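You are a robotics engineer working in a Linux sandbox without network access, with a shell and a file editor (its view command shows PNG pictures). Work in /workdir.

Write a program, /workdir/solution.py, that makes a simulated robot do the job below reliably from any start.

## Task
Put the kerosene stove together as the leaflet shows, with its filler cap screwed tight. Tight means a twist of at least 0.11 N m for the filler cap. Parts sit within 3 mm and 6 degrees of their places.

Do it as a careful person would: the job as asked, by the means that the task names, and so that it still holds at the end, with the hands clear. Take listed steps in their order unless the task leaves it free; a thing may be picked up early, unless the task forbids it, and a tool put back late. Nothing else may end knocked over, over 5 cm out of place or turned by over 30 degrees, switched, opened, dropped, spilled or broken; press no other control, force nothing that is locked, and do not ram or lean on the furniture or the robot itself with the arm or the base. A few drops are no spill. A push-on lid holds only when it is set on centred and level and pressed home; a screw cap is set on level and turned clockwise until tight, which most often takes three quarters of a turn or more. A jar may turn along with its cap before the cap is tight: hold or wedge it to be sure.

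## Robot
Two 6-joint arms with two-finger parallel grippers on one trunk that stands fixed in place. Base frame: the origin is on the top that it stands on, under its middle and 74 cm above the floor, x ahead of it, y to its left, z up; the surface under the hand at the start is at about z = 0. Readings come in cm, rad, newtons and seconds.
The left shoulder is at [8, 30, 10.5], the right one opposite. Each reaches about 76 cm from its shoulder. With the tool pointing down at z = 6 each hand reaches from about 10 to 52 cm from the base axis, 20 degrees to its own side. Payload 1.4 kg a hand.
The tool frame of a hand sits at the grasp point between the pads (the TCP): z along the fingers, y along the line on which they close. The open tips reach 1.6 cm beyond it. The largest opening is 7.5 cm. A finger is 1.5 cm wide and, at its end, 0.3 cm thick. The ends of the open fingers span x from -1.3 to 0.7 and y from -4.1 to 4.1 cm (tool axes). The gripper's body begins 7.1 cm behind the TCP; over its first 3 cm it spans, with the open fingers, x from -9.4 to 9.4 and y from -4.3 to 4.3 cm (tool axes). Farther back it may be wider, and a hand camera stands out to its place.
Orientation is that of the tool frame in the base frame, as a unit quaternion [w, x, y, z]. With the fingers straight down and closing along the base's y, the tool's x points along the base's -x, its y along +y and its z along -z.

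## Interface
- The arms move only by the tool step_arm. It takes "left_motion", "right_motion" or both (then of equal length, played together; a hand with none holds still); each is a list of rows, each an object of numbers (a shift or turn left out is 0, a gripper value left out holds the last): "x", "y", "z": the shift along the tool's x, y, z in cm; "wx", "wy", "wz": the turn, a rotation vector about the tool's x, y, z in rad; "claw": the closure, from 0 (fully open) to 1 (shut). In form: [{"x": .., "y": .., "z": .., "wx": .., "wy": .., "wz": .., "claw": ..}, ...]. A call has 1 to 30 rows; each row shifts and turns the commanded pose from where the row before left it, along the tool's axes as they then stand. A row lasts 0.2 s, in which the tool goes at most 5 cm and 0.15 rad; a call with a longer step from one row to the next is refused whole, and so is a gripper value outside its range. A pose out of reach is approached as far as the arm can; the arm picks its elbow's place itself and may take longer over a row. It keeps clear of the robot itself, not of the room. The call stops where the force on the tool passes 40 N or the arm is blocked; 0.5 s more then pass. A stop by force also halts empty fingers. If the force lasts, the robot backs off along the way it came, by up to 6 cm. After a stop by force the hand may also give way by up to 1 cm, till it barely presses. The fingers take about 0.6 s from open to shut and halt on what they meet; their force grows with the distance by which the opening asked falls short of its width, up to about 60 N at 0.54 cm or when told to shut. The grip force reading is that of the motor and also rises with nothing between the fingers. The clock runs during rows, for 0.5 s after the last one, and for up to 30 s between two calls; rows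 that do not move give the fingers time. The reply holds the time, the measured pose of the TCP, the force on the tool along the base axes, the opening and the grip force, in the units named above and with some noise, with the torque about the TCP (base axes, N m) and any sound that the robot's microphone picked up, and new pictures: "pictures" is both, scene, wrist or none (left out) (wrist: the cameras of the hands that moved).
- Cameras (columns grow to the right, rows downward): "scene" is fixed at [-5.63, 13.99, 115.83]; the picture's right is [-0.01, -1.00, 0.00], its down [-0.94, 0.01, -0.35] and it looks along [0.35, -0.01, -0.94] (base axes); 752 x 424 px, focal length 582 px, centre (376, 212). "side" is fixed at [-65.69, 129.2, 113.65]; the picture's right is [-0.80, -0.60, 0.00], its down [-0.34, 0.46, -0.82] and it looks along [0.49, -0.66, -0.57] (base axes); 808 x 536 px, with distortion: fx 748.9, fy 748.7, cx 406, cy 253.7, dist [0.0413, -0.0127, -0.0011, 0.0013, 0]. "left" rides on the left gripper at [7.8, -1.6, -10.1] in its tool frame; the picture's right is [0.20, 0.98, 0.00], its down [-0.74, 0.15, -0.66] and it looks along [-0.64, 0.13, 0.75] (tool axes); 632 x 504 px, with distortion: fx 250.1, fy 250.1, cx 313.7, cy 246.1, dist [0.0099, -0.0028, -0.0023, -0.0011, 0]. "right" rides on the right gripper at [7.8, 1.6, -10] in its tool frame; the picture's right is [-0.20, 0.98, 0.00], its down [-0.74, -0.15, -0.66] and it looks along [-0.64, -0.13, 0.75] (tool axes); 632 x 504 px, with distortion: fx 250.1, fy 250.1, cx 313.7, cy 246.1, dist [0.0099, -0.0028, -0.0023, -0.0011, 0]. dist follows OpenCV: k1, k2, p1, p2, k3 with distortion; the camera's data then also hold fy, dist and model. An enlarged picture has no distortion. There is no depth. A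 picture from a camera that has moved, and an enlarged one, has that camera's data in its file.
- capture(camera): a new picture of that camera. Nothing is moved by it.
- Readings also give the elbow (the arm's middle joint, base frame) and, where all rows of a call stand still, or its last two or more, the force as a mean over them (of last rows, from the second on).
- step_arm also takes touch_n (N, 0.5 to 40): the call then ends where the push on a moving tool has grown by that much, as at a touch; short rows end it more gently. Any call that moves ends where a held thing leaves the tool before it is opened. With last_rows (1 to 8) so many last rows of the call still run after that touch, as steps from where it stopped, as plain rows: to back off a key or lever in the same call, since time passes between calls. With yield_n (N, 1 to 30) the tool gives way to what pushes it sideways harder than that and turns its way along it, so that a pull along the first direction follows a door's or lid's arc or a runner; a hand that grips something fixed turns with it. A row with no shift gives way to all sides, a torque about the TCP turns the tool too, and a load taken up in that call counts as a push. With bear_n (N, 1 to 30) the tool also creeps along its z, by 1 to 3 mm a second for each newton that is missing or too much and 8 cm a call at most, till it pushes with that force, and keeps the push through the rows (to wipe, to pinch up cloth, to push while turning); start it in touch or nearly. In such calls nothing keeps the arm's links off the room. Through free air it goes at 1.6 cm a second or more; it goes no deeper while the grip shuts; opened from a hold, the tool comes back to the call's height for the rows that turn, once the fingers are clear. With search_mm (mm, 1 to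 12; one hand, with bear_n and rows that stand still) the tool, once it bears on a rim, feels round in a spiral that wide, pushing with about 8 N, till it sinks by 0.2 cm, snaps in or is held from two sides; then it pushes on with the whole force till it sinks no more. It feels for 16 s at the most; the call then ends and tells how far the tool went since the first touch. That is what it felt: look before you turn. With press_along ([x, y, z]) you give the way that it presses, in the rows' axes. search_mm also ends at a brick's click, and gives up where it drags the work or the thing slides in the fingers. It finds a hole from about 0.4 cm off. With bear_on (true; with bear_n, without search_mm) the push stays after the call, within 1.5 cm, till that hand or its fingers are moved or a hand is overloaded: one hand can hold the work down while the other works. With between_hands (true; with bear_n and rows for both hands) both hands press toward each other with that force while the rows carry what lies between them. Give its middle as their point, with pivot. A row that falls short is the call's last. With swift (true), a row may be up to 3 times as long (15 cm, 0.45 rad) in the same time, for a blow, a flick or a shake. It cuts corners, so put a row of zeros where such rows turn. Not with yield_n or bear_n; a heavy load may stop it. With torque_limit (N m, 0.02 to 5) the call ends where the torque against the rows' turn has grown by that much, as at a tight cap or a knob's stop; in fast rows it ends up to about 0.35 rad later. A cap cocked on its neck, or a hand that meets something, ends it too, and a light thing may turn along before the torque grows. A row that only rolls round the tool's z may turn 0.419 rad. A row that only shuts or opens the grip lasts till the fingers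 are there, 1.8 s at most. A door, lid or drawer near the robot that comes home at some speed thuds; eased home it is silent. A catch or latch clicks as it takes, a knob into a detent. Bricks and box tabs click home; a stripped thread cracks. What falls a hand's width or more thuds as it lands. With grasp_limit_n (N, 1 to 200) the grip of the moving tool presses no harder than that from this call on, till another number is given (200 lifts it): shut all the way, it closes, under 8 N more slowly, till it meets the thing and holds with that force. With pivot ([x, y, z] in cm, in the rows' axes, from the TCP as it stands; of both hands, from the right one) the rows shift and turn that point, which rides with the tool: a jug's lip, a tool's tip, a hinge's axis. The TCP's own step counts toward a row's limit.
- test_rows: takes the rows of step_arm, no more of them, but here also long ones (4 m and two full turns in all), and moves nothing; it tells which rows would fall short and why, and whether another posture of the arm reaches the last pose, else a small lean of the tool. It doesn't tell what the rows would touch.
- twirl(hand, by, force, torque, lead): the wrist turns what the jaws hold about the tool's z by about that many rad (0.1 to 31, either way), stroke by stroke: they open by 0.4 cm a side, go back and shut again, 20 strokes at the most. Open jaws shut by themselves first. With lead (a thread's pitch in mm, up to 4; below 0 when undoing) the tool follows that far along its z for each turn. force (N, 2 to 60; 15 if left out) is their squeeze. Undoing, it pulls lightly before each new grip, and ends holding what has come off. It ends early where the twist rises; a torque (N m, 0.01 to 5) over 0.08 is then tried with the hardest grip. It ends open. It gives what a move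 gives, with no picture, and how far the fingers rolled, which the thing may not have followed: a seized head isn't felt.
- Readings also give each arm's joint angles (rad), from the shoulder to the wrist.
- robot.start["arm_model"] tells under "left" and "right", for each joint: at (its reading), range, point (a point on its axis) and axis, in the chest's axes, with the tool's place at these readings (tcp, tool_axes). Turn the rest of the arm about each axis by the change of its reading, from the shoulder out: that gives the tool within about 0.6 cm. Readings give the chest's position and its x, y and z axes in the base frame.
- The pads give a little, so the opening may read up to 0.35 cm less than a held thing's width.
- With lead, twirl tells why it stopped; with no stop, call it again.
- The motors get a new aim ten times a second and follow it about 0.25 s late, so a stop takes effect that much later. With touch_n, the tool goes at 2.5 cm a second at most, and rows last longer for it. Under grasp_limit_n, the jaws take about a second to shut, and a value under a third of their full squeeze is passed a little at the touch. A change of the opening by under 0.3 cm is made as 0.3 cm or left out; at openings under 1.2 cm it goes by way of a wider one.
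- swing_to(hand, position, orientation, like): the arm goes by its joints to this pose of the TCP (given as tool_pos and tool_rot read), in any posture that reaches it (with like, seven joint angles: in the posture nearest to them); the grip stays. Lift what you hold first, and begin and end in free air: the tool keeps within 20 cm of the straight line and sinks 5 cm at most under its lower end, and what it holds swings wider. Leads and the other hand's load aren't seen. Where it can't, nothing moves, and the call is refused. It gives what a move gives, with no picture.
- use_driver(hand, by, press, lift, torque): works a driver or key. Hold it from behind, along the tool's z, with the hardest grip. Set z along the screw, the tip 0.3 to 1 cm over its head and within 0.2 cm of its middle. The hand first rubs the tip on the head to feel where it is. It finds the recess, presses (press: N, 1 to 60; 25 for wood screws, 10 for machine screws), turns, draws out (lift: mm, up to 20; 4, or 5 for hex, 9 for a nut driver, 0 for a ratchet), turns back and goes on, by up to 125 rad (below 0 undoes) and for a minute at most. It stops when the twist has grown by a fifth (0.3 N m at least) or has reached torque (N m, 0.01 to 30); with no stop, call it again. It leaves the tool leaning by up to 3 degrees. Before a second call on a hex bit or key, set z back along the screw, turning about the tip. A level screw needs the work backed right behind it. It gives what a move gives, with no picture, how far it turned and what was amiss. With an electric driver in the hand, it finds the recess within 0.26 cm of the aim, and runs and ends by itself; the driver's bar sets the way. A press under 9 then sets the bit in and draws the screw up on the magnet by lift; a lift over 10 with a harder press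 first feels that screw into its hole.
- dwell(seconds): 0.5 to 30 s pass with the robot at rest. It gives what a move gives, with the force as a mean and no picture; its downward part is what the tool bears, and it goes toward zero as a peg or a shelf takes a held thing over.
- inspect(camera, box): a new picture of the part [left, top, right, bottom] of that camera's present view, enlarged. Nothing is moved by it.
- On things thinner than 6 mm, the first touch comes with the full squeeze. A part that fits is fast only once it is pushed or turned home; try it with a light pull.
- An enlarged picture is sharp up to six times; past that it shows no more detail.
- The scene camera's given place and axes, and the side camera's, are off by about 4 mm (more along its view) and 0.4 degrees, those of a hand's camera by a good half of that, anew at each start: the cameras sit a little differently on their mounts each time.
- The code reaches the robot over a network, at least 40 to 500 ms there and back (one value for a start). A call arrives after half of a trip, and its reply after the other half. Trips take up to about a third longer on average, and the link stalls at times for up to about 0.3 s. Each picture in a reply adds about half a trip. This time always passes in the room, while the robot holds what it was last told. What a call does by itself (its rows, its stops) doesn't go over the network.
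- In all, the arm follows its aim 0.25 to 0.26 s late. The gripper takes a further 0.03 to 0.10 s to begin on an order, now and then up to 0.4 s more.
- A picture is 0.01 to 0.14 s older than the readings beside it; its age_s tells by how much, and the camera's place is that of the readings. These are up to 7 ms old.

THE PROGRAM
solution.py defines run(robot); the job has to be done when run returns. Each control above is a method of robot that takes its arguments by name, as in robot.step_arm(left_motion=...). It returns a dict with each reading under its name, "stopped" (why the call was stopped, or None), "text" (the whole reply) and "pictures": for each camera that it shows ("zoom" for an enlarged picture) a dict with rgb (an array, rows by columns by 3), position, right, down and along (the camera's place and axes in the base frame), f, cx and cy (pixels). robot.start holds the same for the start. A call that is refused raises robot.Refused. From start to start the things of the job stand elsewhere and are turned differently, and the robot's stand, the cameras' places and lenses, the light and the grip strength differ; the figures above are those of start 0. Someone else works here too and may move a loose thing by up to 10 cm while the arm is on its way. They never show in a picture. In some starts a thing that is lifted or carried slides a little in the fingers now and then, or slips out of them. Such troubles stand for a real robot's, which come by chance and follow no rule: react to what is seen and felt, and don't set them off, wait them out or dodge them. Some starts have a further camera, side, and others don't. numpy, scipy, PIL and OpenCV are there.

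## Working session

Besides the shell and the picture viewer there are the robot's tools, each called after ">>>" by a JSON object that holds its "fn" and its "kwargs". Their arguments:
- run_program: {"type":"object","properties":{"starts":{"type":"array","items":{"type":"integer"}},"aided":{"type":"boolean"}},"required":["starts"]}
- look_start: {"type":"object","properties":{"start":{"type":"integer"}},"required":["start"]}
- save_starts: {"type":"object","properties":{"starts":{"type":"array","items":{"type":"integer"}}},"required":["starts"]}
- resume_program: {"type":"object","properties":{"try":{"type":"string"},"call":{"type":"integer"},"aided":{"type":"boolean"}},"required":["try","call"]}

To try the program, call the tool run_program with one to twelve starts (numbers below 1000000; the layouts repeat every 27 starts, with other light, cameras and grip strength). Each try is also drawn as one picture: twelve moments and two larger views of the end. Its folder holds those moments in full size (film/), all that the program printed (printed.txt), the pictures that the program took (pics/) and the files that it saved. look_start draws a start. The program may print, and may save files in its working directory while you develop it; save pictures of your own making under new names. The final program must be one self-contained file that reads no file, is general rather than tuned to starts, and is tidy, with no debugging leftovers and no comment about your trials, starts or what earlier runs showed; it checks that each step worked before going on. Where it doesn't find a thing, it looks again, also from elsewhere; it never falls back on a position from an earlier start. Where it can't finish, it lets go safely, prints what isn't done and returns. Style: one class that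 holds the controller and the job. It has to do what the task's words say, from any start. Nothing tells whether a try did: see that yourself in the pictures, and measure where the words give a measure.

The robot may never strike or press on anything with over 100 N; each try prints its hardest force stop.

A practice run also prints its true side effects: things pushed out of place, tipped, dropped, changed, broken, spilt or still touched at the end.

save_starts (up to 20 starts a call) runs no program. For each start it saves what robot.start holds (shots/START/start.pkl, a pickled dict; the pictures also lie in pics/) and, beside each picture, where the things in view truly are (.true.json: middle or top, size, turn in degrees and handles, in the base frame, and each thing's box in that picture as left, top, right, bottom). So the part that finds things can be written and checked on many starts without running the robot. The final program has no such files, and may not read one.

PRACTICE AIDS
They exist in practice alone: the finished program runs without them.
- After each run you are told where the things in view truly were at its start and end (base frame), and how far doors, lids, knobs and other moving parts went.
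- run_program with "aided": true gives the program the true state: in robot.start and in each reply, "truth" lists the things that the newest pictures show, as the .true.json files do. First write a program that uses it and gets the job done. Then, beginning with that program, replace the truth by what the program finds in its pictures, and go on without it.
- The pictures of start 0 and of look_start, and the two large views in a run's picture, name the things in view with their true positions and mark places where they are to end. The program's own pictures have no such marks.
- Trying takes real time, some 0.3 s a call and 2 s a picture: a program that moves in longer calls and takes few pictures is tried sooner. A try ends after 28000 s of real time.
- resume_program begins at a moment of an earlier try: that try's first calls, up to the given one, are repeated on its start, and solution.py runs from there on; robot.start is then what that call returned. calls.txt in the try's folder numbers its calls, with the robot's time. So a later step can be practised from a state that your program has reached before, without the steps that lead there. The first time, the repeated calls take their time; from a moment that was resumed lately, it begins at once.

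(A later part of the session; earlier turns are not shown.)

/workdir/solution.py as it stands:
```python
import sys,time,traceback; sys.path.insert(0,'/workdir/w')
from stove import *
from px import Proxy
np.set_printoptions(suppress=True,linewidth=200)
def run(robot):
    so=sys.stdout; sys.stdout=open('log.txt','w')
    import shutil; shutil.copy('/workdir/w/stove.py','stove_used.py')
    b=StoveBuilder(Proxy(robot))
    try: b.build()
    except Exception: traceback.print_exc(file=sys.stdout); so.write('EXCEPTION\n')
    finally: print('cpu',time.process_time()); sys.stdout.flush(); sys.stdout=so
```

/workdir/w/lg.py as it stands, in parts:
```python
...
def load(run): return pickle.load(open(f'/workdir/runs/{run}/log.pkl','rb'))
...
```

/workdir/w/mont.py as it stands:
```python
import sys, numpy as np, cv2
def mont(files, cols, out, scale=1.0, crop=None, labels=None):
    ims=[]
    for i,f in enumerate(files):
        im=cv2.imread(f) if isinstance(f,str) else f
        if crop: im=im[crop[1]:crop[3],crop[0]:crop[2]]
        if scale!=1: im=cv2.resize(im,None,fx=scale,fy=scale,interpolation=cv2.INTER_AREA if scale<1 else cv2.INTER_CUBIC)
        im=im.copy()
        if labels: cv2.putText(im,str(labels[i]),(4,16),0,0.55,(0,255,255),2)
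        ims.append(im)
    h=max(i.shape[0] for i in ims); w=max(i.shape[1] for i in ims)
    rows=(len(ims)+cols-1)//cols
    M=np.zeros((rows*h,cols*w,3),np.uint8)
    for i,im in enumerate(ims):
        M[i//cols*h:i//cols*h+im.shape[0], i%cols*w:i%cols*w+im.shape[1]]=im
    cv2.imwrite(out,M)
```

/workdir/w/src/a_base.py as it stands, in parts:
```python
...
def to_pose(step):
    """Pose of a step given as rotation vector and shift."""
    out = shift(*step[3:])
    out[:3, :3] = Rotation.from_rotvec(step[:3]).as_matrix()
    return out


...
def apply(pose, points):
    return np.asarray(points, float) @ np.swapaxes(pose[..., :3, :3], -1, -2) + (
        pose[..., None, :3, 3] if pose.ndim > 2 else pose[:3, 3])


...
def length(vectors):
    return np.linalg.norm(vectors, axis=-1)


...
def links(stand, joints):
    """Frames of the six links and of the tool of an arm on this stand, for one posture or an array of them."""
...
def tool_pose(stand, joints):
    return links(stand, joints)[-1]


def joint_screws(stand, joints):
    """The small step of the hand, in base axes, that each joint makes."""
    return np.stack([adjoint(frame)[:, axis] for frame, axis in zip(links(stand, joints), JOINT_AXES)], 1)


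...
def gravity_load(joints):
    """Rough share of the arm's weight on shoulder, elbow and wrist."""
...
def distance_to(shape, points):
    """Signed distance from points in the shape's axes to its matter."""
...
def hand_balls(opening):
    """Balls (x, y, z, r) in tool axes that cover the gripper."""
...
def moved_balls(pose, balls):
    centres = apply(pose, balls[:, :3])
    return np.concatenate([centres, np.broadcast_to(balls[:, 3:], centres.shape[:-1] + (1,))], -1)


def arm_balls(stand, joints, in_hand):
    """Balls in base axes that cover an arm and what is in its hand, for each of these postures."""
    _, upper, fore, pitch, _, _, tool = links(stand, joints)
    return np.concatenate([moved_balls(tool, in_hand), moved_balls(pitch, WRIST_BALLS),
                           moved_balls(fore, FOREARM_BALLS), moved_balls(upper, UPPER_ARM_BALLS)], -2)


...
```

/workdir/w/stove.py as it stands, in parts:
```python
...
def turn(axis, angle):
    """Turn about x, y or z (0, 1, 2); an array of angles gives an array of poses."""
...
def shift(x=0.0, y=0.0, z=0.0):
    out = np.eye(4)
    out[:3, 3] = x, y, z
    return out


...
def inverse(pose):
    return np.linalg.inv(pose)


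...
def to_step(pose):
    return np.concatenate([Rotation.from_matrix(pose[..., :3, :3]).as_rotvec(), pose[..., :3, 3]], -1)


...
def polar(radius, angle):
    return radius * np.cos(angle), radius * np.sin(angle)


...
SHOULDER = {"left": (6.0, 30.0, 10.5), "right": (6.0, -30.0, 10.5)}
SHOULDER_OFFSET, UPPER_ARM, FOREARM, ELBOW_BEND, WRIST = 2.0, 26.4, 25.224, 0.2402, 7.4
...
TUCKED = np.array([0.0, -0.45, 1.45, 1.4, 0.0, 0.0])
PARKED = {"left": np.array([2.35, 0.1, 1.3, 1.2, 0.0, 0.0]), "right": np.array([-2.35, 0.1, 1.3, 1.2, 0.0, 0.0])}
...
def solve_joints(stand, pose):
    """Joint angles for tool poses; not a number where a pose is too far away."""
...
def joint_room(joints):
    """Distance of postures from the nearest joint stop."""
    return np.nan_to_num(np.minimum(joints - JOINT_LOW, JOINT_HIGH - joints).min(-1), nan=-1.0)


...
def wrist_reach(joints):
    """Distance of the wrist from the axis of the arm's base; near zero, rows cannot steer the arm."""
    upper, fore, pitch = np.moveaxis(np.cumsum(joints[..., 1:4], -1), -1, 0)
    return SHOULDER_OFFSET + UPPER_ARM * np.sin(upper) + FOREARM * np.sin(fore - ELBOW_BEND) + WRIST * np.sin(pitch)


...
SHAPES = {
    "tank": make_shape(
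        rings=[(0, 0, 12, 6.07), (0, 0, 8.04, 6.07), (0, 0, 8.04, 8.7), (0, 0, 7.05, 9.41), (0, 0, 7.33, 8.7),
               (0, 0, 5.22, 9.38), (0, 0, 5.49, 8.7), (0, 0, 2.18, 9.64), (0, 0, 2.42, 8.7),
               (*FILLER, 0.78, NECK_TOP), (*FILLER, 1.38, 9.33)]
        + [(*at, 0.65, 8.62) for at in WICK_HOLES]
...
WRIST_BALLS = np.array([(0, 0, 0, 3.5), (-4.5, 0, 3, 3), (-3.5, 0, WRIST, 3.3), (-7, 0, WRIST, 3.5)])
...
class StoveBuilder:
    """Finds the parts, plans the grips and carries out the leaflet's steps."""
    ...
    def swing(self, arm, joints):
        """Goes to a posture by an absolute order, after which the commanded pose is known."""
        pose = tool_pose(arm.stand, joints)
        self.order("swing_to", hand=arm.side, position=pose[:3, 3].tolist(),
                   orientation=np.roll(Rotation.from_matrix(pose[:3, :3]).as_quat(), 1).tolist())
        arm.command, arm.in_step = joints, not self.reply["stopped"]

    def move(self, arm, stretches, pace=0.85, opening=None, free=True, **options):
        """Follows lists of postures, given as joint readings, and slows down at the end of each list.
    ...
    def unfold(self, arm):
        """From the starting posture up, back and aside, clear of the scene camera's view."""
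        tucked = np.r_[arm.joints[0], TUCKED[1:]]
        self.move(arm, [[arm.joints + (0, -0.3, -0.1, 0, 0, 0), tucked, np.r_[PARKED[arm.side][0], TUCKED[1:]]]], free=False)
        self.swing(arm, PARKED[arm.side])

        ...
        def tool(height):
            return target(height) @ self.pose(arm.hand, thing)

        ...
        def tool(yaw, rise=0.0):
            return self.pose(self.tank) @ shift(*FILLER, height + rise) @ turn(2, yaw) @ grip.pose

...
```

```bash
cd /workdir/w; cat > t29.py <<'E'
from dbg import *
R=pickle.load(open('moves.pkl','rb'))
def loadtq(r):
    st=np.eye(4); p=apply(tool_pose(st,r['q']),r['com']); S_=joint_screws(st,r['q'])
    v=S_[3:]+np.cross(S_[:3].T,p).T
    return -v[2]/100   # Nm per N, in the joint's positive direction
ok=[r for r in R if r['free'] and not r['text'] and not(r['run']=='012_start11' and r['side']=='right') and not(r['run']=='012_start17' and r['side']=='right' and r['n']<203) and r['n']>4 and not(r['run']=='012_start22' and r['n']<66)]
for j in range(6):
    print('J',j+1)
    for run in sorted({r['run'] for r in ok}):
        rs=[r for r in ok if r['run']==run and abs(r['tr'][j])>0.02 and r['held'] in('','wick tube','support','cap')]
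        y=np.array([r['cmd'][j]-r['q'][j] for r in rs])*1e3; sg=np.array([np.sign(r['tr'][j]) for r in rs])
        g=np.array([gravity_load(r['q'])[j-1] if j in(1,2,3) else 0 for r in rs])
        A=np.c_[np.ones(len(y)),sg,g,sg*abs(g)]; c=np.linalg.lstsq(A,y,rcond=None)[0]
        print('  ',run,len(y),c.round(1),'rms',(y-A@c).std().round(1), 'g range',g.min().round(1),g.max().round(1))
for kind in('drum','wide sleeve','narrow sleeve','spreader','leg','plate','support','wick tube',''):
    line=f'{kind:14s}'
    for j in range(1,6):
        rs=[r for r in ok if r['held']==kind and abs(r['tr'][j])>0.015]
        y=np.array([r['cmd'][j]-r['q'][j] for r in rs])*1e3; sg=np.array([np.sign(r['tr'][j]) for r in rs]); t=np.array([loadtq(r)[j] for r in rs])
        A=np.c_[t,sg]; c=np.linalg.lstsq(A,y,rcond=None)[0]; line+=f' | J{j+1} n{len(y)} load {c[0]:.0f} lag {c[1]:.1f} rms {(y-A@c).std():.1f}'
    print(line)
E
python3 t29.py
```

```text
J 1
   012_start11 25 [0.1 4.1 0.  0. ] rms 3.9 g range 0 0
   012_start16 30 [-1.2  5.1  0.   0. ] rms 2.9 g range 0 0
   012_start17 43 [-0.8  6.6  0.   0. ] rms 4.6 g range 0 0
   012_start18 29 [-0.1  5.4  0.   0. ] rms 3.4 g range 0 0
   012_start22 16 [-0.5  4.5  0.   0. ] rms 3.2 g range 0 0
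   012_start24 23 [-1.7  7.5  0.   0. ] rms 6.6 g range 0 0
   012_start3 26 [0.9 5.4 0.  0. ] rms 6.9 g range 0 0
   012_start5 27 [-0.3  6.2  0.   0. ] rms 3.6 g range 0 0
J 2
   012_start11 41 [0.2 5.2 0.  2.5] rms 3.3 g range -0.4 3.3
   012_start16 45 [ 0.3  3.7 -1.7  4.1] rms 3.8 g range -0.5 3.9
   012_start17 56 [-1.7  4.3 -0.2  4.3] rms 6.0 g range -0.5 3.5
   012_start18 39 [-0.8  3.5 -1.5  4.3] rms 4.0 g range -0.3 4.1
   012_start22 22 [ 2.4  3.3 -2.5  4.8] rms 4.5 g range -0.3 3.9
   012_start24 29 [ 2.   3.2 -1.6  3.2] rms 4.9 g range -0.7 4.1
   012_start3 34 [-1.3  1.9  0.3  4.2] rms 4.2 g range -0.3 3.8
   012_start5 43 [-0.3  3.2 -0.9  4.5] rms 2.8 g range -0.4 3.6
J 3
   012_start11 53 [-24.8  27.2  15.3 -11.2] rms 5.3 g range 1.2 1.6
   012_start16 54 [-12.8   2.6   8.3   5.9] rms 4.3 g range 1.2 1.6
   012_start17 62 [100.4 -98.  -73.   78.4] rms 7.6 g range 1.3 1.6
   012_start18 50 [ 15.5 -23.5 -11.   23.5] rms 5.2 g range 1.2 1.6
   012_start22 30 [ 63.7  -1.4 -41.4   5.5] rms 7.7 g range 1.4 1.6
   012_start24 35 [-18.9  28.8  15.2 -16.2] rms 5.9 g range 1.3 1.6
   012_start3 42 [  5.5 -26.2  -5.6  25.9] rms 6.1 g range 1.2 1.6
   012_start5 54 [ 1.2 -0.2 -1.8  7.5] rms 4.1 g range 1.2 1.5
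J 4
   012_start11 48 [  0.1   8.4 -17.4  -9.8] rms 4.0 g range -0.0 0.3
   012_start16 50 [  2.2  10.8 -52.5 -37.5] rms 4.5 g range -0.0 0.3
   012_start17 62 [-1.8  6.1  6.1  9.9] rms 7.5 g range -0.0 0.3
   012_start18 46 [ -1.9   7.4 -10.5 -15.5] rms 5.5 g range -0.1 0.3
   012_start22 30 [-6.6 -0.5 18.5 32.2] rms 6.2 g range 0.1 0.3
   012_start24 35 [-0.6  8.3 -8.6 -9.3] rms 5.2 g range -0.0 0.3
   012_start3 45 [-0.2  8.2  5.1 16.3] rms 4.5 g range -0.0 0.2
   012_start5 53 [  1.5   8.2 -33.4 -20.5] rms 5.2 g range 0.0 0.2
J 5
   012_start11 26 [-0.1  6.8  0.   0. ] rms 4.1 g range 0 0
   012_start16 26 [-0.5  7.2  0.   0. ] rms 4.7 g range 0 0
   012_start17 38 [-0.4  7.   0.   0. ] rms 5.1 g range 0 0
   012_start18 23 [-1.4  8.6  0.   0. ] rms 3.9 g range 0 0
   012_start22 17 [0.5 5.2 0.  0. ] rms 4.6 g range 0 0
   012_start24 19 [-0.2  6.7  0.   0. ] rms 4.5 g range 0 0
   012_start3 25 [1.  8.6 0.  0. ] rms 4.0 g range 0 0
   012_start5 29 [0.1 8.2 0.  0. ] rms 3.4 g range 0 0
J 6
   012_start11 31 [1.2 7.5 0.  0. ] rms 4.6 g range 0 0
   012_start16 30 [-1.8  8.5  0.   0. ] rms 4.0 g range 0 0
   012_start17 46 [-0.6  5.6  0.   0. ] rms 4.9 g range 0 0
   012_start18 28 [-1.2  7.9  0.   0. ] rms 3.1 g range 0 0
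   012_start22 16 [-0.5  7.   0.   0. ] rms 4.2 g range 0 0
   012_start24 23 [-1.7  6.6  0.   0. ] rms 7.8 g range 0 0
   012_start3 30 [0.6 7.9 0.  0. ] rms 5.4 g range 0 0
   012_start5 32 [0.4 7.  0.  0. ] rms 3.4 g range 0 0
drum           | J2 n14 load -21 lag 5.1 rms 7.2 | J3 n22 load -7 lag 10.8 rms 8.9 | J4 n31 load -159 lag 13.8 rms 8.8 | J5 n17 load 27 lag 18.9 rms 14.5 | J6 n12 load -118 lag 5.3 rms 6.2
wide sleeve    | J2 n14 load -20 lag 7.3 rms 5.9 | J3 n16 load -13 lag 9.7 rms 8.1 | J4 n17 load -111 lag 9.7 rms 5.8 | J5 n8 load -144 lag 5.6 rms 3.2 | J6 n10 load -154 lag 5.8 rms 2.5
narrow sleeve  | J2 n16 load -2 lag 8.9 rms 4.7 | J3 n16 load -22 lag 12.6 rms 7.1 | J4 n16 load -58 lag 11.8 rms 4.1 | J5 n10 load -246 lag 4.9 rms 4.1 | J6 n9 load 151 lag 5.6 rms 1.8
spreader       | J2 n9 load 0 lag 9.9 rms 5.5 | J3 n14 load -17 lag 11.0 rms 6.6 | J4 n13 load -52 lag 9.6 rms 3.9 | J5 n9 load -452 lag 6.3 rms 2.8 | J6 n8 load -981 lag 8.2 rms 2.8
leg            | J2 n31 load -3 lag 9.4 rms 5.5 | J3 n48 load -11 lag 9.5 rms 6.7 | J4 n48 load -42 lag 9.3 rms 4.2 | J5 n25 load -90 lag 5.2 rms 3.8 | J6 n38 load 3 lag 6.2 rms 4.1
plate          | J2 n14 load -27 lag 8.1 rms 3.9 | J3 n13 load -44 lag 14.4 rms 3.4 | J4 n19 load -229 lag 6.4 rms 5.5 | J5 n22 load -256 lag 9.6 rms 3.4 | J6 n7 load -363 lag 9.6 rms 4.1
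support        | J2 n26 load -11 lag 8.9 rms 5.5 | J3 n32 load -13 lag 12.2 rms 5.7 | J4 n35 load -101 lag 9.1 rms 5.9 | J5 n16 load -142 lag 6.1 rms 3.3 | J6 n13 load -564 lag 6.2 rms 3.7
wick tube      | J2 n29 load -6 lag 10.9 rms 4.4 | J3 n50 load 2 lag 10.9 rms 6.5 | J4 n48 load -21 lag 9.9 rms 4.3 | J5 n22 load 82 lag 4.9 rms 3.5 | J6 n36 load 271 lag 6.5 rms 3.6
               | J2 n273 load 5 lag 7.8 rms 5.2 | J3 n292 load -3 lag 9.8 rms 6.3 | J4 n288 load -8 lag 7.5 rms 5.2 | J5 n174 load -50 lag 6.6 rms 3.8 | J6 n200 load 243 lag 7.3 rms 5.2
```

```bash
cd /workdir; cat > w/s_body.py <<'E'
import sys,time,traceback,pickle; sys.path.insert(0,'/workdir/w')
from stove import *
from px import Proxy
def sample(rng,stand,side,n):
    out=[]
    sg=1 if side=='left' else -1
    while len(out)<n:
        mode=rng.random()
        if mode<.45: p=np.r_[polar(rng.uniform(6,28),rng.uniform(-2,2)),rng.uniform(1.5,14 if rng.random()<.6 else 35)]
        elif mode<.8: p=np.r_[stand[:2,3]+polar(rng.uniform(5,24),rng.uniform(-2.2,2.2)),rng.uniform(1.5,14 if rng.random()<.6 else 35)]
        else: p=np.r_[rng.uniform(0,30),-sg*rng.uniform(0,32),rng.uniform(1.5,25)]
        T=shift(*p)@turn(2,rng.uniform(0,7))@turn(1,np.pi-rng.uniform(-.2,.9))
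        q=solve_joints(stand,T)
        if joint_room(q)>.04 and wrist_reach(q)>5: out.append((q,T))
    return out
def row(a,b): return dict(zip(("wx","wy","wz","x","y","z"),to_step(inverse(a)@b).tolist()))
def run(robot):
    b=StoveBuilder(robot)
    for arm in b.arms: b.unfold(arm)
    rng=np.random.default_rng(int(time.time()*1e3)%100000)
    res=[]; t0=time.time()
    for arm in b.arms:
        b.move(arm,[[np.r_[PARKED[arm.side][0],TUCKED[1:]],TUCKED]],free=False); b.swing(arm,TUCKED)
        cur=tool_pose(arm.stand,TUCKED)
        for i,(q,T) in enumerate(sample(rng,arm.stand,arm.side,350)):
            try: txt=robot.test_rows(**{arm.side+'_motion':[row(cur,T)]})['text']
            except robot.Refused as e: txt='REFUSED '+str(e)
            res.append((arm.side,q,txt))
            if i<4: print(q.round(2),txt)
        pickle.dump(res,open('body.pkl','wb'))
        b.move(arm,[[np.r_[PARKED[arm.side][0],TUCKED[1:]],PARKED[arm.side]]],free=False)
    print(time.time()-t0)
E
cp solution.py w/solution_dev.py; cp w/s_body.py solution.py
```

```text
(no output)
```

>>> {"fn": "run_program", "kwargs": {"starts": [0,3,5,22]}}

```text
start 0: the program ran to its end; ended at 286 s after 710 calls; force stops 0; side effects: none; picture: runs/013_start0/film.png
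truly, at the start (base frame, cm): stove tank middle [35.1, 16.1, 5.2], turned -97.0 degrees; wick tube middle [28.8, -7.3, 4.0], turned -88.0 degrees; wick tube middle [28.9, -10.9, 4.0], turned -88.0 degrees; wick tube middle [29.1, -14.5, 4.0], turned -88.0 degrees; wick tube middle [29.2, -18.1, 4.0], turned -88.0 degrees; wick tube middle [33.2, -7.1, 4.0], turned -88.0 degrees; wick tube middle [33.3, -10.7, 4.0], turned -88.0 degrees; wick tube middle [33.4, -14.3, 4.0], turned -88.0 degrees; wick tube middle [33.6, -17.9, 4.0], turned -88.0 degrees; draught drum middle [47.6, -9.3, 3.9], turned -84.0 degrees; wide burner sleeve middle [41.6, -31.3, 4.9], turned 95.0 degrees; narrow burner sleeve middle [8.7, 6.6, 5.7], turned 82.0 degrees; flame spreader middle [11.9, -5.7, 1.5], turned 69.0 degrees; stove leg middle [18.1, 44.5, 8.3], turned -66.0 degrees; stove leg middle [19.7, 40.8, 8.3], turned -66.0 degrees; stove leg middle [21.4, 37.2, 8.3], turned -66.0 degrees
truly, at the end (base frame, cm): stove tank middle [35.1, 16.1, 5.2], turned -97.0 degrees; wick tube middle [28.8, -7.3, 4.0], turned -88.0 degrees; wick tube middle [28.9, -10.9, 4.0], turned -88.0 degrees; wick tube middle [29.1, -14.5, 4.0], turned -88.0 degrees; wick tube middle [29.2, -18.1, 4.0], turned -88.0 degrees; wick tube middle [33.2, -7.1, 4.0], turned -88.0 degrees; wick tube middle [33.3, -10.7, 4.0], turned -88.0 degrees; wick tube middle [33.4, -14.3, 4.0], turned -88.0 degrees; wick tube middle [33.6, -17.9, 4.0], turned -88.0 degrees; draught drum middle [47.6, -9.3, 3.9], turned -84.0 degrees; wide burner sleeve middle [41.6, -31.3, 4.9], turned 95.0 degrees; narrow burner sleeve middle [8.7, 6.6, 5.7], turned 82.0 degrees; flame spreader middle [11.9, -5.7, 1.5], turned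 69.0 degrees; stove leg middle [18.1, 44.5, 8.3], turned -66.0 degrees; stove leg middle [19.7, 40.8, 8.3], turned -66.0 degrees; stove leg middle [21.4, 37.2, 8.3], turned -66.0 degrees
[-1.93 -0.17  2.08  1.03  0.19  0.74] left hand would fall short: row 1 (row 1: the arm would meet the robot's body; short by 4.5 cm and 0.297 rad; no clear posture reaches the last pose from here; it does with the tool turned by [-0.157, -0.489, 0.105] rad about the base axes)
[-1.4   0.06  1.75  1.06 -0.5  -1.04] every row is in reach
[ 0.3  -0.42  2.24  1.24 -0.   -0.02] every row is in reach
[-1.63  0.49  1.41  0.88 -0.61 -0.98] left hand would fall short: row 1 (row 1: the arm would meet the robot's body; short by 13.3 cm and 0.14 rad; another posture of the arm reaches the last pose)
[1.94 0.22 1.77 0.61 0.61 0.76] right hand would fall short: row 1 (row 1: the arm would meet the robot's body; short by 12.9 cm and 0.244 rad; no clear posture reaches the last pose from here; it does with the tool turned by [-0.436, 0.279, 0.0] rad about the base axes)
[-1.32 -0.37  2.24  1.26  0.04 -1.74] right hand would fall short: row 1 (row 1: joint 4 at its end (1 is at the shoulder); short by 25.8 cm and 0.628 rad; another posture of the arm reaches the last pose)
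[1.44 0.24 1.56 1.18 0.18 0.81] every row is in reach
[ 2.36 -0.56  2.48  1.3   0.83  1.69] right hand would fall short: row 1 (row 1: joint 4 at its end (1 is at the shoulder); short by 14.6 cm and 0.279 rad; another posture of the arm reaches the last pose)
233.11363124847412

start 3: the program ran to its end; ended at 331 s after 710 calls; force stops 0; side effects: none; picture: runs/013_start3/film.png
truly, at the start (base frame, cm): stove tank middle [40.9, 19.7, 5.2], turned -82.0 degrees; wick tube middle [22.7, -7.0, 4.0], turned -94.0 degrees; wick tube middle [22.4, -10.6, 4.0], turned -94.0 degrees; wick tube middle [22.2, -14.2, 4.0], turned -94.0 degrees; wick tube middle [21.9, -17.8, 4.0], turned -94.0 degrees; wick tube middle [27.1, -7.4, 4.0], turned -94.0 degrees; wick tube middle [26.8, -11.0, 4.0], turned -94.0 degrees; wick tube middle [26.6, -14.5, 4.0], turned -94.0 degrees; wick tube middle [26.3, -18.1, 4.0], turned -94.0 degrees; draught drum middle [42.6, -8.7, 3.9], turned -11.0 degrees; wide burner sleeve middle [27.6, -28.8, 4.9], turned 82.0 degrees; narrow burner sleeve middle [10.8, -3.8, 5.7], turned 166.0 degrees; flame spreader middle [21.4, 4.5, 1.5], turned -79.0 degrees; stove leg middle [23.0, 46.4, 8.3], turned -90.0 degrees; stove leg middle [23.0, 42.4, 8.3], turned -90.0 degrees; stove leg middle [23.0, 38.4, 8.3], turned -90.0 degrees
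truly, at the end (base frame, cm): stove tank middle [40.9, 19.7, 5.2], turned -82.0 degrees; wick tube middle [22.7, -7.0, 4.0], turned -94.0 degrees; wick tube middle [22.4, -10.6, 4.0], turned -94.0 degrees; wick tube middle [22.2, -14.2, 4.0], turned -94.0 degrees; wick tube middle [21.9, -17.8, 4.0], turned -94.0 degrees; wick tube middle [27.1, -7.4, 4.0], turned -94.0 degrees; wick tube middle [26.8, -11.0, 4.0], turned -94.0 degrees; wick tube middle [26.6, -14.5, 4.0], turned -94.0 degrees; wick tube middle [26.3, -18.1, 4.0], turned -94.0 degrees; draught drum middle [42.6, -8.7, 3.9], turned -11.0 degrees; wide burner sleeve middle [27.6, -28.8, 4.9], turned 82.0 degrees; narrow burner sleeve middle [10.8, -3.8, 5.7], turned 166.0 degrees; flame spreader middle [21.4, 4.5, 1.5], turned -79.0 degrees; stove leg middle [23.0, 46.4, 8.3], turned -90.0 degrees; stove leg middle [23.0, 42.4, 8.3], turned -90.0 degrees; stove leg middle [23.0, 38.4, 8.3], turned -90.0 degrees
[-1.    0.12  2.09  0.23  0.37  0.4 ] every row is in reach
[-2.14 -0.3   2.51  0.93 -0.78 -1.57] every row is in reach
[ 0.84 -0.31  2.16  1.35 -0.03  0.58] every row is in reach
[ 0.22 -0.5   2.29  1.27  0.1   0.89] every row is in reach
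[-0.67 -0.4   2.28  0.93 -0.67 -1.07] every row is in reach
[ 1.42 -0.02  2.09  0.69  0.75  1.04] every row is in reach
[ 2.3  -0.27  2.13  1.2   0.04  0.46] right hand would fall short: row 1 (row 1: joint 4 at its end (1 is at the shoulder); short by 30.3 cm and 1.379 rad; another posture of the arm reaches the last pose)
[ 1.54  0.16  1.63  1.36  0.11 -1.46] every row is in reach
260.1262516975403

start 5: the program ran to its end; ended at 111 s after 710 calls; force stops 0; side effects: none; picture: runs/013_start5/film.png
truly, at the start (base frame, cm): stove tank middle [33.2, -25.5, 5.2], turned 178.0 degrees; wick tube middle [22.2, -50.7, 4.0], turned -104.0 degrees; wick tube middle [21.3, -54.2, 4.0], turned -104.0 degrees; wick tube middle [20.4, -57.7, 4.0], turned -104.0 degrees; wick tube middle [19.6, -61.2, 4.0], turned -104.0 degrees; wick tube middle [26.4, -51.7, 4.0], turned -104.0 degrees; wick tube middle [25.6, -55.2, 4.0], turned -104.0 degrees; wick tube middle [24.7, -58.7, 4.0], turned -104.0 degrees; wick tube middle [23.8, -62.2, 4.0], turned -104.0 degrees; draught drum middle [45.2, -52.9, 3.9], turned -82.0 degrees; wide burner sleeve middle [35.1, -75.7, 4.9], turned -98.0 degrees; narrow burner sleeve middle [50.6, -27.8, 5.7], turned 88.0 degrees; flame spreader middle [11.5, -16.7, 1.5], turned -84.0 degrees; stove leg middle [23.4, 2.6, 8.3], turned -85.0 degrees; stove leg middle [23.7, -1.4, 8.3], turned -85.0 degrees; stove leg middle [24.0, -5.3, 8.3], turned -85.0 degrees
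truly, at the end (base frame, cm): stove tank middle [33.2, -25.5, 5.2], turned 178.0 degrees; wick tube middle [22.2, -50.7, 4.0], turned -104.0 degrees; wick tube middle [21.3, -54.2, 4.0], turned -104.0 degrees; wick tube middle [20.4, -57.7, 4.0], turned -104.0 degrees; wick tube middle [19.6, -61.2, 4.0], turned -104.0 degrees; wick tube middle [26.4, -51.7, 4.0], turned -104.0 degrees; wick tube middle [25.6, -55.2, 4.0], turned -104.0 degrees; wick tube middle [24.7, -58.7, 4.0], turned -104.0 degrees; wick tube middle [23.8, -62.2, 4.0], turned -104.0 degrees; draught drum middle [45.2, -52.9, 3.9], turned -82.0 degrees; wide burner sleeve middle [35.1, -75.7, 4.9], turned -98.0 degrees; narrow burner sleeve middle [50.6, -27.8, 5.7], turned 88.0 degrees; flame spreader middle [11.5, -16.7, 1.5], turned -84.0 degrees; stove leg middle [23.4, 2.6, 8.3], turned -85.0 degrees; stove leg middle [23.7, -1.4, 8.3], turned -85.0 degrees; stove leg middle [24.0, -5.3, 8.3], turned -85.0 degrees
[-1.23  0.17  1.64  1.23  0.58  1.39] every row is in reach
[-1.54  0.29  1.26  1.34 -0.22 -0.7 ] every row is in reach
[-0.69 -0.37  2.11  1.41  0.06 -1.38] left hand would fall short: row 1 (row 1: joint 4 at its end (1 is at the shoulder); short by 14.1 cm and 0.576 rad; another posture of the arm reaches the last pose)
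[-0.29 -0.27  2.38  1.2  -0.03  0.19] left hand would fall short: row 1 (row 1: the arm would meet the robot's body; short by 2.5 cm and 0.087 rad; no clear posture reaches the last pose from here; it does with the tool turned by [-0.07, 0.244, 0.035] rad about the base axes)
[ 0.81 -0.11  2.15  1.1  -0.01  1.39] every row is in reach
[ 1.73  0.63  1.05  1.49 -0.    0.13] right hand would fall short: row 1 (row 1: the arm would meet the robot's body; short by 10.6 cm and 0.367 rad; no clear posture reaches the last pose from here; it does with the tool turned by [0.0, 0.262, 0.0] rad about the base axes)
[1.69 0.82 0.82 1.45 0.46 1.44] right hand would fall short: row 1 (row 1: the arm would meet the robot's body; short by 21.1 cm and 0.14 rad; another posture of the arm reaches the last pose)
[-2.36 -0.37  2.35  1.21 -0.11  1.17] right hand would fall short: row 1 (row 1: joint 4 at its end (1 is at the shoulder); short by 30.2 cm and 2.147 rad; another posture of the arm reaches the last pose)
122.3524181842804

start 22: the program ran to its end; ended at 283 s after 710 calls; force stops 0; side effects: none; picture: runs/013_start22/film.png
truly, at the start (base frame, cm): stove tank middle [38.2, -12.7, 5.2], turned -82.0 degrees; wick tube middle [25.5, -35.1, 4.0], turned -82.0 degrees; wick tube middle [26.0, -38.6, 4.0], turned -82.0 degrees; wick tube middle [26.5, -42.2, 4.0], turned -82.0 degrees; wick tube middle [27.0, -45.8, 4.0], turned -82.0 degrees; wick tube middle [29.9, -34.5, 4.0], turned -82.0 degrees; wick tube middle [30.4, -38.1, 4.0], turned -82.0 degrees; wick tube middle [30.9, -41.6, 4.0], turned -82.0 degrees; wick tube middle [31.4, -45.2, 4.0], turned -82.0 degrees; draught drum middle [45.2, -40.5, 3.9], turned -80.0 degrees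; wide burner sleeve middle [45.1, -65.4, 4.9], turned -61.0 degrees; narrow burner sleeve middle [16.4, -47.9, 5.7], turned -129.0 degrees; flame spreader middle [13.0, -7.2, 1.5], turned 98.0 degrees; stove leg middle [21.3, 14.1, 8.3], turned -81.0 degrees; stove leg middle [22.0, 10.2, 8.3], turned -81.0 degrees; stove leg middle [22.6, 6.2, 8.3], turned -81.0 degrees
truly, at the end (base frame, cm): stove tank middle [38.2, -12.7, 5.2], turned -82.0 degrees; wick tube middle [25.5, -35.1, 4.0], turned -82.0 degrees; wick tube middle [26.0, -38.6, 4.0], turned -82.0 degrees; wick tube middle [26.5, -42.2, 4.0], turned -82.0 degrees; wick tube middle [27.0, -45.8, 4.0], turned -82.0 degrees; wick tube middle [29.9, -34.5, 4.0], turned -82.0 degrees; wick tube middle [30.4, -38.1, 4.0], turned -82.0 degrees; wick tube middle [30.9, -41.6, 4.0], turned -82.0 degrees; wick tube middle [31.4, -45.2, 4.0], turned -82.0 degrees; draught drum middle [45.2, -40.5, 3.9], turned -80.0 degrees; wide burner sleeve middle [45.1, -65.4, 4.9], turned -61.0 degrees; narrow burner sleeve middle [16.4, -47.9, 5.7], turned -129.0 degrees; flame spreader middle [13.0, -7.2, 1.5], turned 98.0 degrees; stove leg middle [21.3, 14.1, 8.3], turned -81.0 degrees; stove leg middle [22.0, 10.2, 8.3], turned -81.0 degrees; stove leg middle [22.6, 6.2, 8.3], turned -81.0 degrees
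[-1.77  0.07  2.09  0.4  -0.38 -0.51] left hand would fall short: row 1 (row 1: the arm would meet the robot's body; short by 10.5 cm and 0.227 rad; no clear posture reaches the last pose from here; it does with the tool turned by [-0.087, 0.192, -0.157] rad about the base axes)
[ 1.42 -0.52  2.58  1.03  0.05  0.82] left hand would fall short: row 1 (row 1: the arm would meet the robot's body; short by 7.9 cm and 0.175 rad; no clear posture reaches the last pose from here)
[ 1.11  0.07  1.88  1.34  0.07 -0.48] every row is in reach
[-1.19  0.64  1.23  1.22  0.2   1.33] every row is in reach
[-1.82 -0.9   2.63  1.28  0.21  1.01] right hand would fall short: row 1 (row 1: joint 4 at its end (1 is at the shoulder); short by 21.5 cm and 1.71 rad; no clear posture reaches the last pose from here)
[ 1.65 -0.02  2.27  0.51  0.56  0.92] every row is in reach
[ 0.8   0.05  2.07  0.69 -0.63 -1.05] every row is in reach
[ 1.05  0.13  1.97  1.19 -0.09  0.57] every row is in reach
231.6696741580963
```

```bash
cd /workdir/w; cp solution_dev.py ../solution.py; cat > t30.py <<'E'
from dbg import *
D=[]
for f in sorted(glob.glob('../runs/013_*/body.pkl')):
    for side,q,txt in pickle.load(open(f,'rb')):
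        D.append((side,q,'no clear posture' in txt,txt,f))
print(len(D),sum(d[2] for d in D))
import collections
print(collections.Counter((d[3].split('(row 1: ')[1].split(';')[0] if '(row 1: ' in d[3] else d[3],d[2]) for d in D))
def seg(P,a,b):
    a=np.asarray(a,float); b=np.asarray(b,float); t=np.clip(((P-a)@(b-a))/((b-a)@(b-a)),0,1); return length(P-a-t[:,None]*(b-a)).min()
def line(F,a,b): return apply(F,np.linspace(a,b,15))
def feats(side,q):
    st=shift(*SHOULDER[side]); base,up,fore,pitch,yaw,roll,tool=links(st,q); sg=1 if side=='left' else -1
    parts={'tcp':line(tool,(0,0,1.6),(0,0,-6)),'roll':line(roll,(0,0,0),(0,0,9)),'w2t':np.linspace(yaw[:3,3],tool[:3,3],15),'rail':line(tool,(-9,0,-8),(0,0,-8)),'cam':line(tool,(8.5,0,-11),(8.5,0,-10.9)),
      'wrist':line(pitch,(0,0,0),(0,0,WRIST)),'fore':line(fore,(0,0,0),(0,0,FOREARM)),'up':line(up,(0,0,8),(0,0,UPPER_ARM))}
    body={'trunk':((0,0,0),(0,0,11)),'col':((0,0,10),(-16,0,54)),'vert':((0,0,0),(0,0,60)),'own':((6,30*sg,0),(6,30*sg,10.5)),'oth':((6,-30*sg,0),(6,-30*sg,10.5)),'upper':(up[:3,3],fore[:3,3])}
    return {(p,b):seg(P,*B) for p,P in parts.items() for b,B in body.items() if not(p in('up','fore') and b in('upper','own'))}
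Fs=[feats(d[0],d[1]) for d in D]; K=list(Fs[0]); X=np.array([[f[k] for k in K] for f in Fs]); y=np.array([d[2] for d in D])
sure=np.array(['every row' in d[3] for d in D])
if __name__=='__main__':
  left=y.copy(); lo=np.sort(X[sure],0)[1]
  for _ in range(10):
    gain=((X<lo)&left[:,None]).sum(0); i=gain.argmax(); print(K[i],lo[i].round(1),gain[i],'ok-other below',((X[:,i]<lo[i])&~y).sum()); left&=~(X[:,i]<lo[i])
  print(left.sum(), collections.Counter(D[i][3].split('(row 1: ')[1].split(';')[0] for i in np.flatnonzero(left)))
E
python3 t30.py
```

```text
2800 782
Counter({('every row is in reach', False): 1594, ("the arm would meet the robot's body", True): 617, ('joint 4 at its end (1 is at the shoulder)', False): 294, ('joint 4 at its end (1 is at the shoulder)', True): 160, ("the arm would meet the robot's body", False): 130, ('the arm would meet the other arm', True): 5})
('roll', 'own') 13.4 235 ok-other below 2
('roll', 'col') 7.0 97 ok-other below 5
('fore', 'col') 8.5 55 ok-other below 33
('cam', 'own') 6.2 46 ok-other below 1
('roll', 'oth') 12.7 35 ok-other below 4
('cam', 'col') 2.8 17 ok-other below 3
('tcp', 'own') 7.9 9 ok-other below 1
('cam', 'trunk') 3.7 8 ok-other below 1
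('roll', 'trunk') 7.7 7 ok-other below 2
('rail', 'trunk') 5.6 6 ok-other below 5
267 Counter({"the arm would meet the robot's body": 202, 'joint 4 at its end (1 is at the shoulder)': 64, 'the arm would meet the other arm': 1})
```

```bash
cd /workdir/w; cat > t31.py <<'E'
from t30 import *
import re
B=[]
for side,q,bad,txt,f in D:
    m=re.search(r"robot's body; short by ([\d.]+) cm and ([\d.]+) rad",txt)
    if m:
        st=shift(*SHOULDER[side]); s=to_step(inverse(tool_pose(st,TUCKED))@tool_pose(st,q))
        B.append((float(m[1])/length(s[3:]),float(m[2])/length(s[:3]),side,q,s,bad))
A=np.array([b[:2] for b in B]); print(np.percentile(A[:,0]-A[:,1],[5,25,50,75,95])); print(A[:15].T)
Xb=[];Q=[]
for a,b_,side,q,s,bad in B:
    if abs(a-b_)<.03:
        st=shift(*SHOULDER[side]); qb=solve_joints(st,tool_pose(st,TUCKED)@to_pose(s*(1-a)))
        if not np.isnan(qb).any(): f=feats(side,qb); Xb.append([f[k] for k in K]); Q.append((side,qb,f))
Xb=np.array(Xb); print(len(Xb))
lo=np.sort(X[sure],0)[2]
left=np.ones(len(Xb),bool)
for _ in range(8):
    gain=((Xb<lo+1.5)&left[:,None]).sum(0); i=gain.argmax(); sel=left&(Xb[:,i]<lo[i]+1.5); print(K[i],lo[i].round(1),gain[i],np.percentile(Xb[sel,i],[5,25,50,75,95]).round(1)); left&=~sel
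print(left.sum())
pickle.dump(Q,open('bound.pkl','wb'))
E
python3 t31.py | tail -15
```

```text
2800 782
Counter({('every row is in reach', False): 1594, ("the arm would meet the robot's body", True): 617, ('joint 4 at its end (1 is at the shoulder)', False): 294, ('joint 4 at its end (1 is at the shoulder)', True): 160, ("the arm would meet the robot's body", False): 130, ('the arm would meet the other arm', True): 5})
[-0.016 -0.004 -0.     0.004  0.015]
[[0.103 0.246 0.245 0.099 0.201 0.331 0.105 0.219 0.037 0.363 0.042 0.037 0.236 0.298 0.262]
 [0.11  0.261 0.244 0.112 0.204 0.333 0.087 0.228 0.031 0.372 0.043 0.041 0.236 0.298 0.263]]
731
('roll', 'own') 13.5 140 [12.2 13.5 14.  14.5 14.9]
('w2t', 'trunk') 6.3 87 [5.4 6.5 7.1 7.5 7.7]
('cam', 'upper') 4.3 56 [4.5 4.8 5.  5.4 5.7]
('cam', 'col') 3.6 53 [4.  4.4 4.8 5.1 5.1]
('roll', 'trunk') 8.5 35 [7.5 8.6 9.3 9.6 9.9]
('tcp', 'own') 8.5 29 [ 7.9  9.   9.6  9.8 10. ]
('roll', 'vert') 3.6 29 [0.8 3.4 3.8 4.3 5. ]
('rail', 'col') 4.7 15 [4.2 4.5 5.2 5.6 6. ]
287
```

```bash
cd /workdir/w; cat > t32.py <<'E'
from dbg import *
import re
from scipy.optimize import least_squares
MIR=np.array([-1,1,1,1,-1,-1]); st=shift(*SHOULDER['left']); T0=tool_pose(st,TUCKED)
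pos=[];bnd=[]
for f in sorted(glob.glob('../runs/013_*/body.pkl')):
    for side,q,txt in pickle.load(open(f,'rb')):
        if side=='right': q=q*MIR
        s=to_step(inverse(T0)@tool_pose(st,q))
        at=lambda u: solve_joints(st,T0@to_pose(s*u))
        if 'every row' in txt: pos+=[q,at(.85)]
        m=re.search(r"robot's body; short by ([\d.]+) cm and ([\d.]+) rad",txt)
        if m:
            a,b=float(m[1])/length(s[3:]),float(m[2])/length(s[:3])
            if abs(a-b)<.02 and a<.8: bnd.append(at(1-a))
pos=np.array(pos); bnd=np.array(bnd); pos=pos[joint_room(pos)>0]; bnd=bnd[joint_room(bnd)>0]
print(len(pos),len(bnd)); pickle.dump((pos,bnd),open('body_data.pkl','wb'))
# my present model
def gaps(Q):
    B=arm_balls(st,Q,hand_balls(7.5)); sh=SHAPES['trunk']
    B=B[:,:-3]
    return (distance_to(sh,B[...,:3].reshape(-1,3)).reshape(B.shape[:2])-B[...,3]).min(1)
print('bnd',np.percentile(gaps(bnd),[1,5,25,50,75,95,99]).round(1)); print('pos',np.percentile(gaps(pos),[0,1,5,25,50]).round(1))
E
python3 t32.py; cat > t33.py <<'E'
from dbg import *
from scipy.optimize import least_squares
pos,bnd=pickle.load(open('body_data.pkl','rb')); st=shift(*SHOULDER['left'])
Q=np.vstack([bnd,pos]); nb=len(bnd)
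base,up,fore,pitch,yaw,roll,tool=links(st,Q)
HAND=[(0,0,0,1.5),(-1,0,-4,3),(-6,0,-8,4),(0,0,-8,4),(-4.4,0,-13,3.5),(-4.4,0,-18,3.5),(8.5,-1.6,-10.9,2.5)]
WR=[(0,0,0,4),(-6,0,7.4,3.5)]
FO=[(0,0,z,4) for z in(0,6,12,18)]
BODY=[(0,0,0,0,0,10,5),(0,0,10,-16,0,54,3),(6,30,0,6,30,10,6)]
UP=[(0,0,0,0,0,26,3)]
x0=np.hstack([np.ravel(a) for a in(HAND,WR,FO,BODY,UP)]).astype(float)
def unpack(x):
    o=[];i=0
    for a in(HAND,WR,FO,BODY,UP): n=np.size(a); o.append(x[i:i+n].reshape(np.shape(a))); i+=n
    return o
def cap(P,c):
    a,b=c[:3],c[3:6]; t=np.clip(((P[...,:3]-a)@(b-a))/((b-a)@(b-a)),0,1); return length(P[...,:3]-a-t[...,None]*(b-a))-P[...,3]-c[6]
iu=inverse(up)
def allg(x):
    H,W,F,B,U=unpack(x)
    h=moved_balls(tool,H); w=moved_balls(pitch,W); f=moved_balls(fore,F); hw=np.concatenate([h,w],1); a=np.concatenate([hw,f],1)
    oth=B[2]*(1,-1,1,1,-1,1,1)
    return np.concatenate([cap(a,B[0]),cap(a,B[1]),cap(hw,B[2]),cap(a,oth),cap(moved_balls(iu@tool,H),U[0])],1)
def res(x,s):
    g=allg(x); m=g.min(1); m=m-s*np.log(np.exp(-(g-m[:,None])/s).sum(1))
    return np.r_[m[:nb],1.0*np.minimum(m[nb:],0),0.05*(x-x0)]
x=x0.copy()
for s in(1,.4,.1):
    x=least_squares(res,x,args=(s,),loss='soft_l1',f_scale=.5,max_nfev=25).x
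    m=allg(x).min(1); print(s,'bnd',np.percentile(m[:nb],[1,5,25,50,75,95,99]).round(1),'pos',np.percentile(m[nb:],[0,.5,1,2,5]).round(1))
for a in unpack(x): print(a.round(1))
print(np.bincount(allg(x)[:nb].argmin(1))); pickle.dump(x,open('body_fit.pkl','wb'))
E
time python3 t33.py
```

```text
3187 697
bnd [-2.  -1.2 -0.4  0.5  1.9  3.2  4.2]
pos [-2.3 -0.8  0.6  3.5  6.1]
1 bnd [-0.5 -0.2  0.   0.2  0.5  1.   1.3] pos [-0.5  0.   0.2  0.5  1. ]
0.4 bnd [-0.7 -0.4 -0.1  0.   0.2  0.5  0.9] pos [-0.9 -0.2  0.   0.3  0.9]
0.1 bnd [-0.7 -0.5 -0.2  0.   0.2  0.5  0.8] pos [-1.1 -0.2 -0.   0.2  0.9]
[[ -0.1  -3.5   0.3   1.8]
 [ -0.2   3.9   0.1   1.6]
 [ -7.3  -4.7  -5.4   2.4]
 [ -0.4  -4.2  -5.1   2.6]
 [ -3.9   1.8  -7.4   6.1]
 [  4.2   0.1 -12.7   2.3]
 [  8.8  -1.7 -10.8   1.9]]
[[-0.   0.  -0.   4. ]
 [-7.1 -0.5  7.   3.2]]
[[ 0.   0.   0.   4. ]
 [ 0.  -0.   6.   4. ]
 [ 3.4 -3.  14.   4. ]
 [ 0.  -0.  18.   4. ]]
[[  1.3   0.9   3.2  -0.7  -0.2   7.6   3.5]
 [ -0.1   0.3   9.9 -15.1   0.5  54.3   1.4]
 [  6.9  22.9   2.3   6.   37.1   2.5   4.2]]
[[ 0.1  0.1  0.5 -3.6  0.7 25.5  4.2]]
[ 51   6   6   5   3   0  17   0   0   0   0   0   0   5   0  43  32   9  16 101   0  27   0   0   1   0  16   9   0   1   0   0   1   0   0  12   7   0   0   2   0   2   0   0   0   0   0   0  37
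  49   0  42  36   0 161]
real	1m28.112s
user	1m27.093s
sys	0m7.911s
```

```bash
cd /workdir/w; cat > t34.py <<'E'
from dbg import *
from scipy.optimize import least_squares
pos,bnd=pickle.load(open('body_data.pkl','rb')); st=shift(*SHOULDER['left'])
Q=np.vstack([bnd,pos]); nb=len(bnd)
base,up,fore,pitch,yaw,roll,tool=links(st,Q)
HB=hand_balls(7.5); nh=len(HB)
A=arm_balls(st,Q,HB)[:,:-3]; H=moved_balls(inverse(up)@tool,HB); HW=A[:,:nh+len(WRIST_BALLS)]
def cyl(P,x,y,r,z): 
    b=np.stack([np.hypot(P[...,0]-x,P[...,1]-y)-r,P[...,2]-z],-1); return (length(np.maximum(b,0))+np.minimum(b.max(-1),0)-P[...,3]).min(1)
def box(P,c,h):
    b=abs(P[...,:3]-c)-h; return (length(np.maximum(b,0))+np.minimum(b.max(-1),0)-P[...,3]).min(1)
C=A.copy(); C[...,:3]=apply(inverse(shift(z=10)@turn(1,-.35)),A[...,:3].reshape(-1,3)).reshape(A.shape[:2]+(3,))
x0=np.array([5.2,4.5, 4,11.5, 1.7,1.7,0, 4.2,14, 3.8,10.2,.8, 0,3.5,3.5])
names='trunk0 trunk1 col base other plate oplate upper'.split()
def allg(x):
    return np.c_[cyl(A,0,0,*x[:2]),cyl(A,0,0,*x[2:4]),box(C,(x[6],0,25),(x[4],x[5],25)),cyl(HW,6,30,*x[7:9]),cyl(A,6,-30,*x[7:9]),box(HW,(6,30,0),x[9:12]),box(A,(6,-30,0),x[9:12]),box(H,(x[12],0,13),(x[13],x[14],15))]
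g=allg(x0)
for i,n in enumerate(names):
    s=g[:nb].argmin(1)==i
    if s.any(): print(n,s.sum(),np.percentile(g[:nb][s,i],[5,25,50,75,95]).round(1),'pos',np.sort(g[nb:,i])[[0,3,10,30]].round(1))
def res(x):
    m=allg(x).min(1); return np.r_[m[:nb],np.minimum(m[nb:],0),.05*(x-x0)]
x=least_squares(res,x0,loss='soft_l1',f_scale=.5,max_nfev=20).x; print(x.round(1)); g=allg(x)
for i,n in enumerate(names):
    s=g[:nb].argmin(1)==i
    if s.any(): print(n,s.sum(),np.percentile(g[:nb][s,i],[5,25,50,75,95]).round(1),'pos',np.sort(g[nb:,i])[[0,3,10,30]].round(1))
E
time python3 t34.py
```

```text
trunk0 8 [-0.2  0.2  0.3  0.5  0.6] pos [-0.8  0.3  0.8  1.6]
trunk1 121 [-2.  -1.2 -0.9 -0.5  0.2] pos [-1.9 -1.7 -0.9 -0.2]
col 199 [-0.9 -0.5 -0.2  0.   0.6] pos [-2.1 -1.1 -0.5  0.1]
base 16 [-1.6 -0.2  0.3  0.5  0.8] pos [-2.3 -1.5 -1.1  0.2]
other 11 [0.7 1.7 2.8 3.4 3.9] pos [-0.5 -0.1  1.5  3.3]
plate 1 [2.7 2.7 2.7 2.7 2.7] pos [0.7 1.8 2.3 4.3]
oplate 6 [1.7 1.9 2.1 2.8 3.1] pos [1.2 2.6 4.3 5.4]
upper 335 [-1.7 -0.5 -0.   0.7  1.3] pos [-3.7 -2.6 -2.1 -1.2]
[ 5.3  5.   3.3  9.4  1.5  1.3  0.1  2.6 15.6  3.5 10.9  5.8  0.   3.5  2.4]
trunk0 27 [-0.1 -0.   0.1  0.1  0.2] pos [-1.  -0.1  0.5  1.3]
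trunk1 56 [-0.5 -0.1  0.1  0.1  0.4] pos [-0.8 -0.3  0.2  1. ]
col 237 [-0.7 -0.2  0.   0.3  0.6] pos [-2.  -1.1 -0.3  0.2]
base 33 [-2.  -0.2  0.   0.3  0.7] pos [-1.8 -1.2 -0.5  0.3]
plate 32 [-1.5 -0.1  0.   0.2  0.5] pos [-3.2 -0.4  0.2  0.9]
oplate 24 [-0.4 -0.3  0.1  0.5  0.7] pos [-0.2  0.2  0.7  1.9]
upper 288 [-1.4 -0.4  0.3  0.7  1. ] pos [-2.8 -2.1 -1.8 -1. ]
real	1m54.258s
user	1m46.890s
sys	0m9.322s
```

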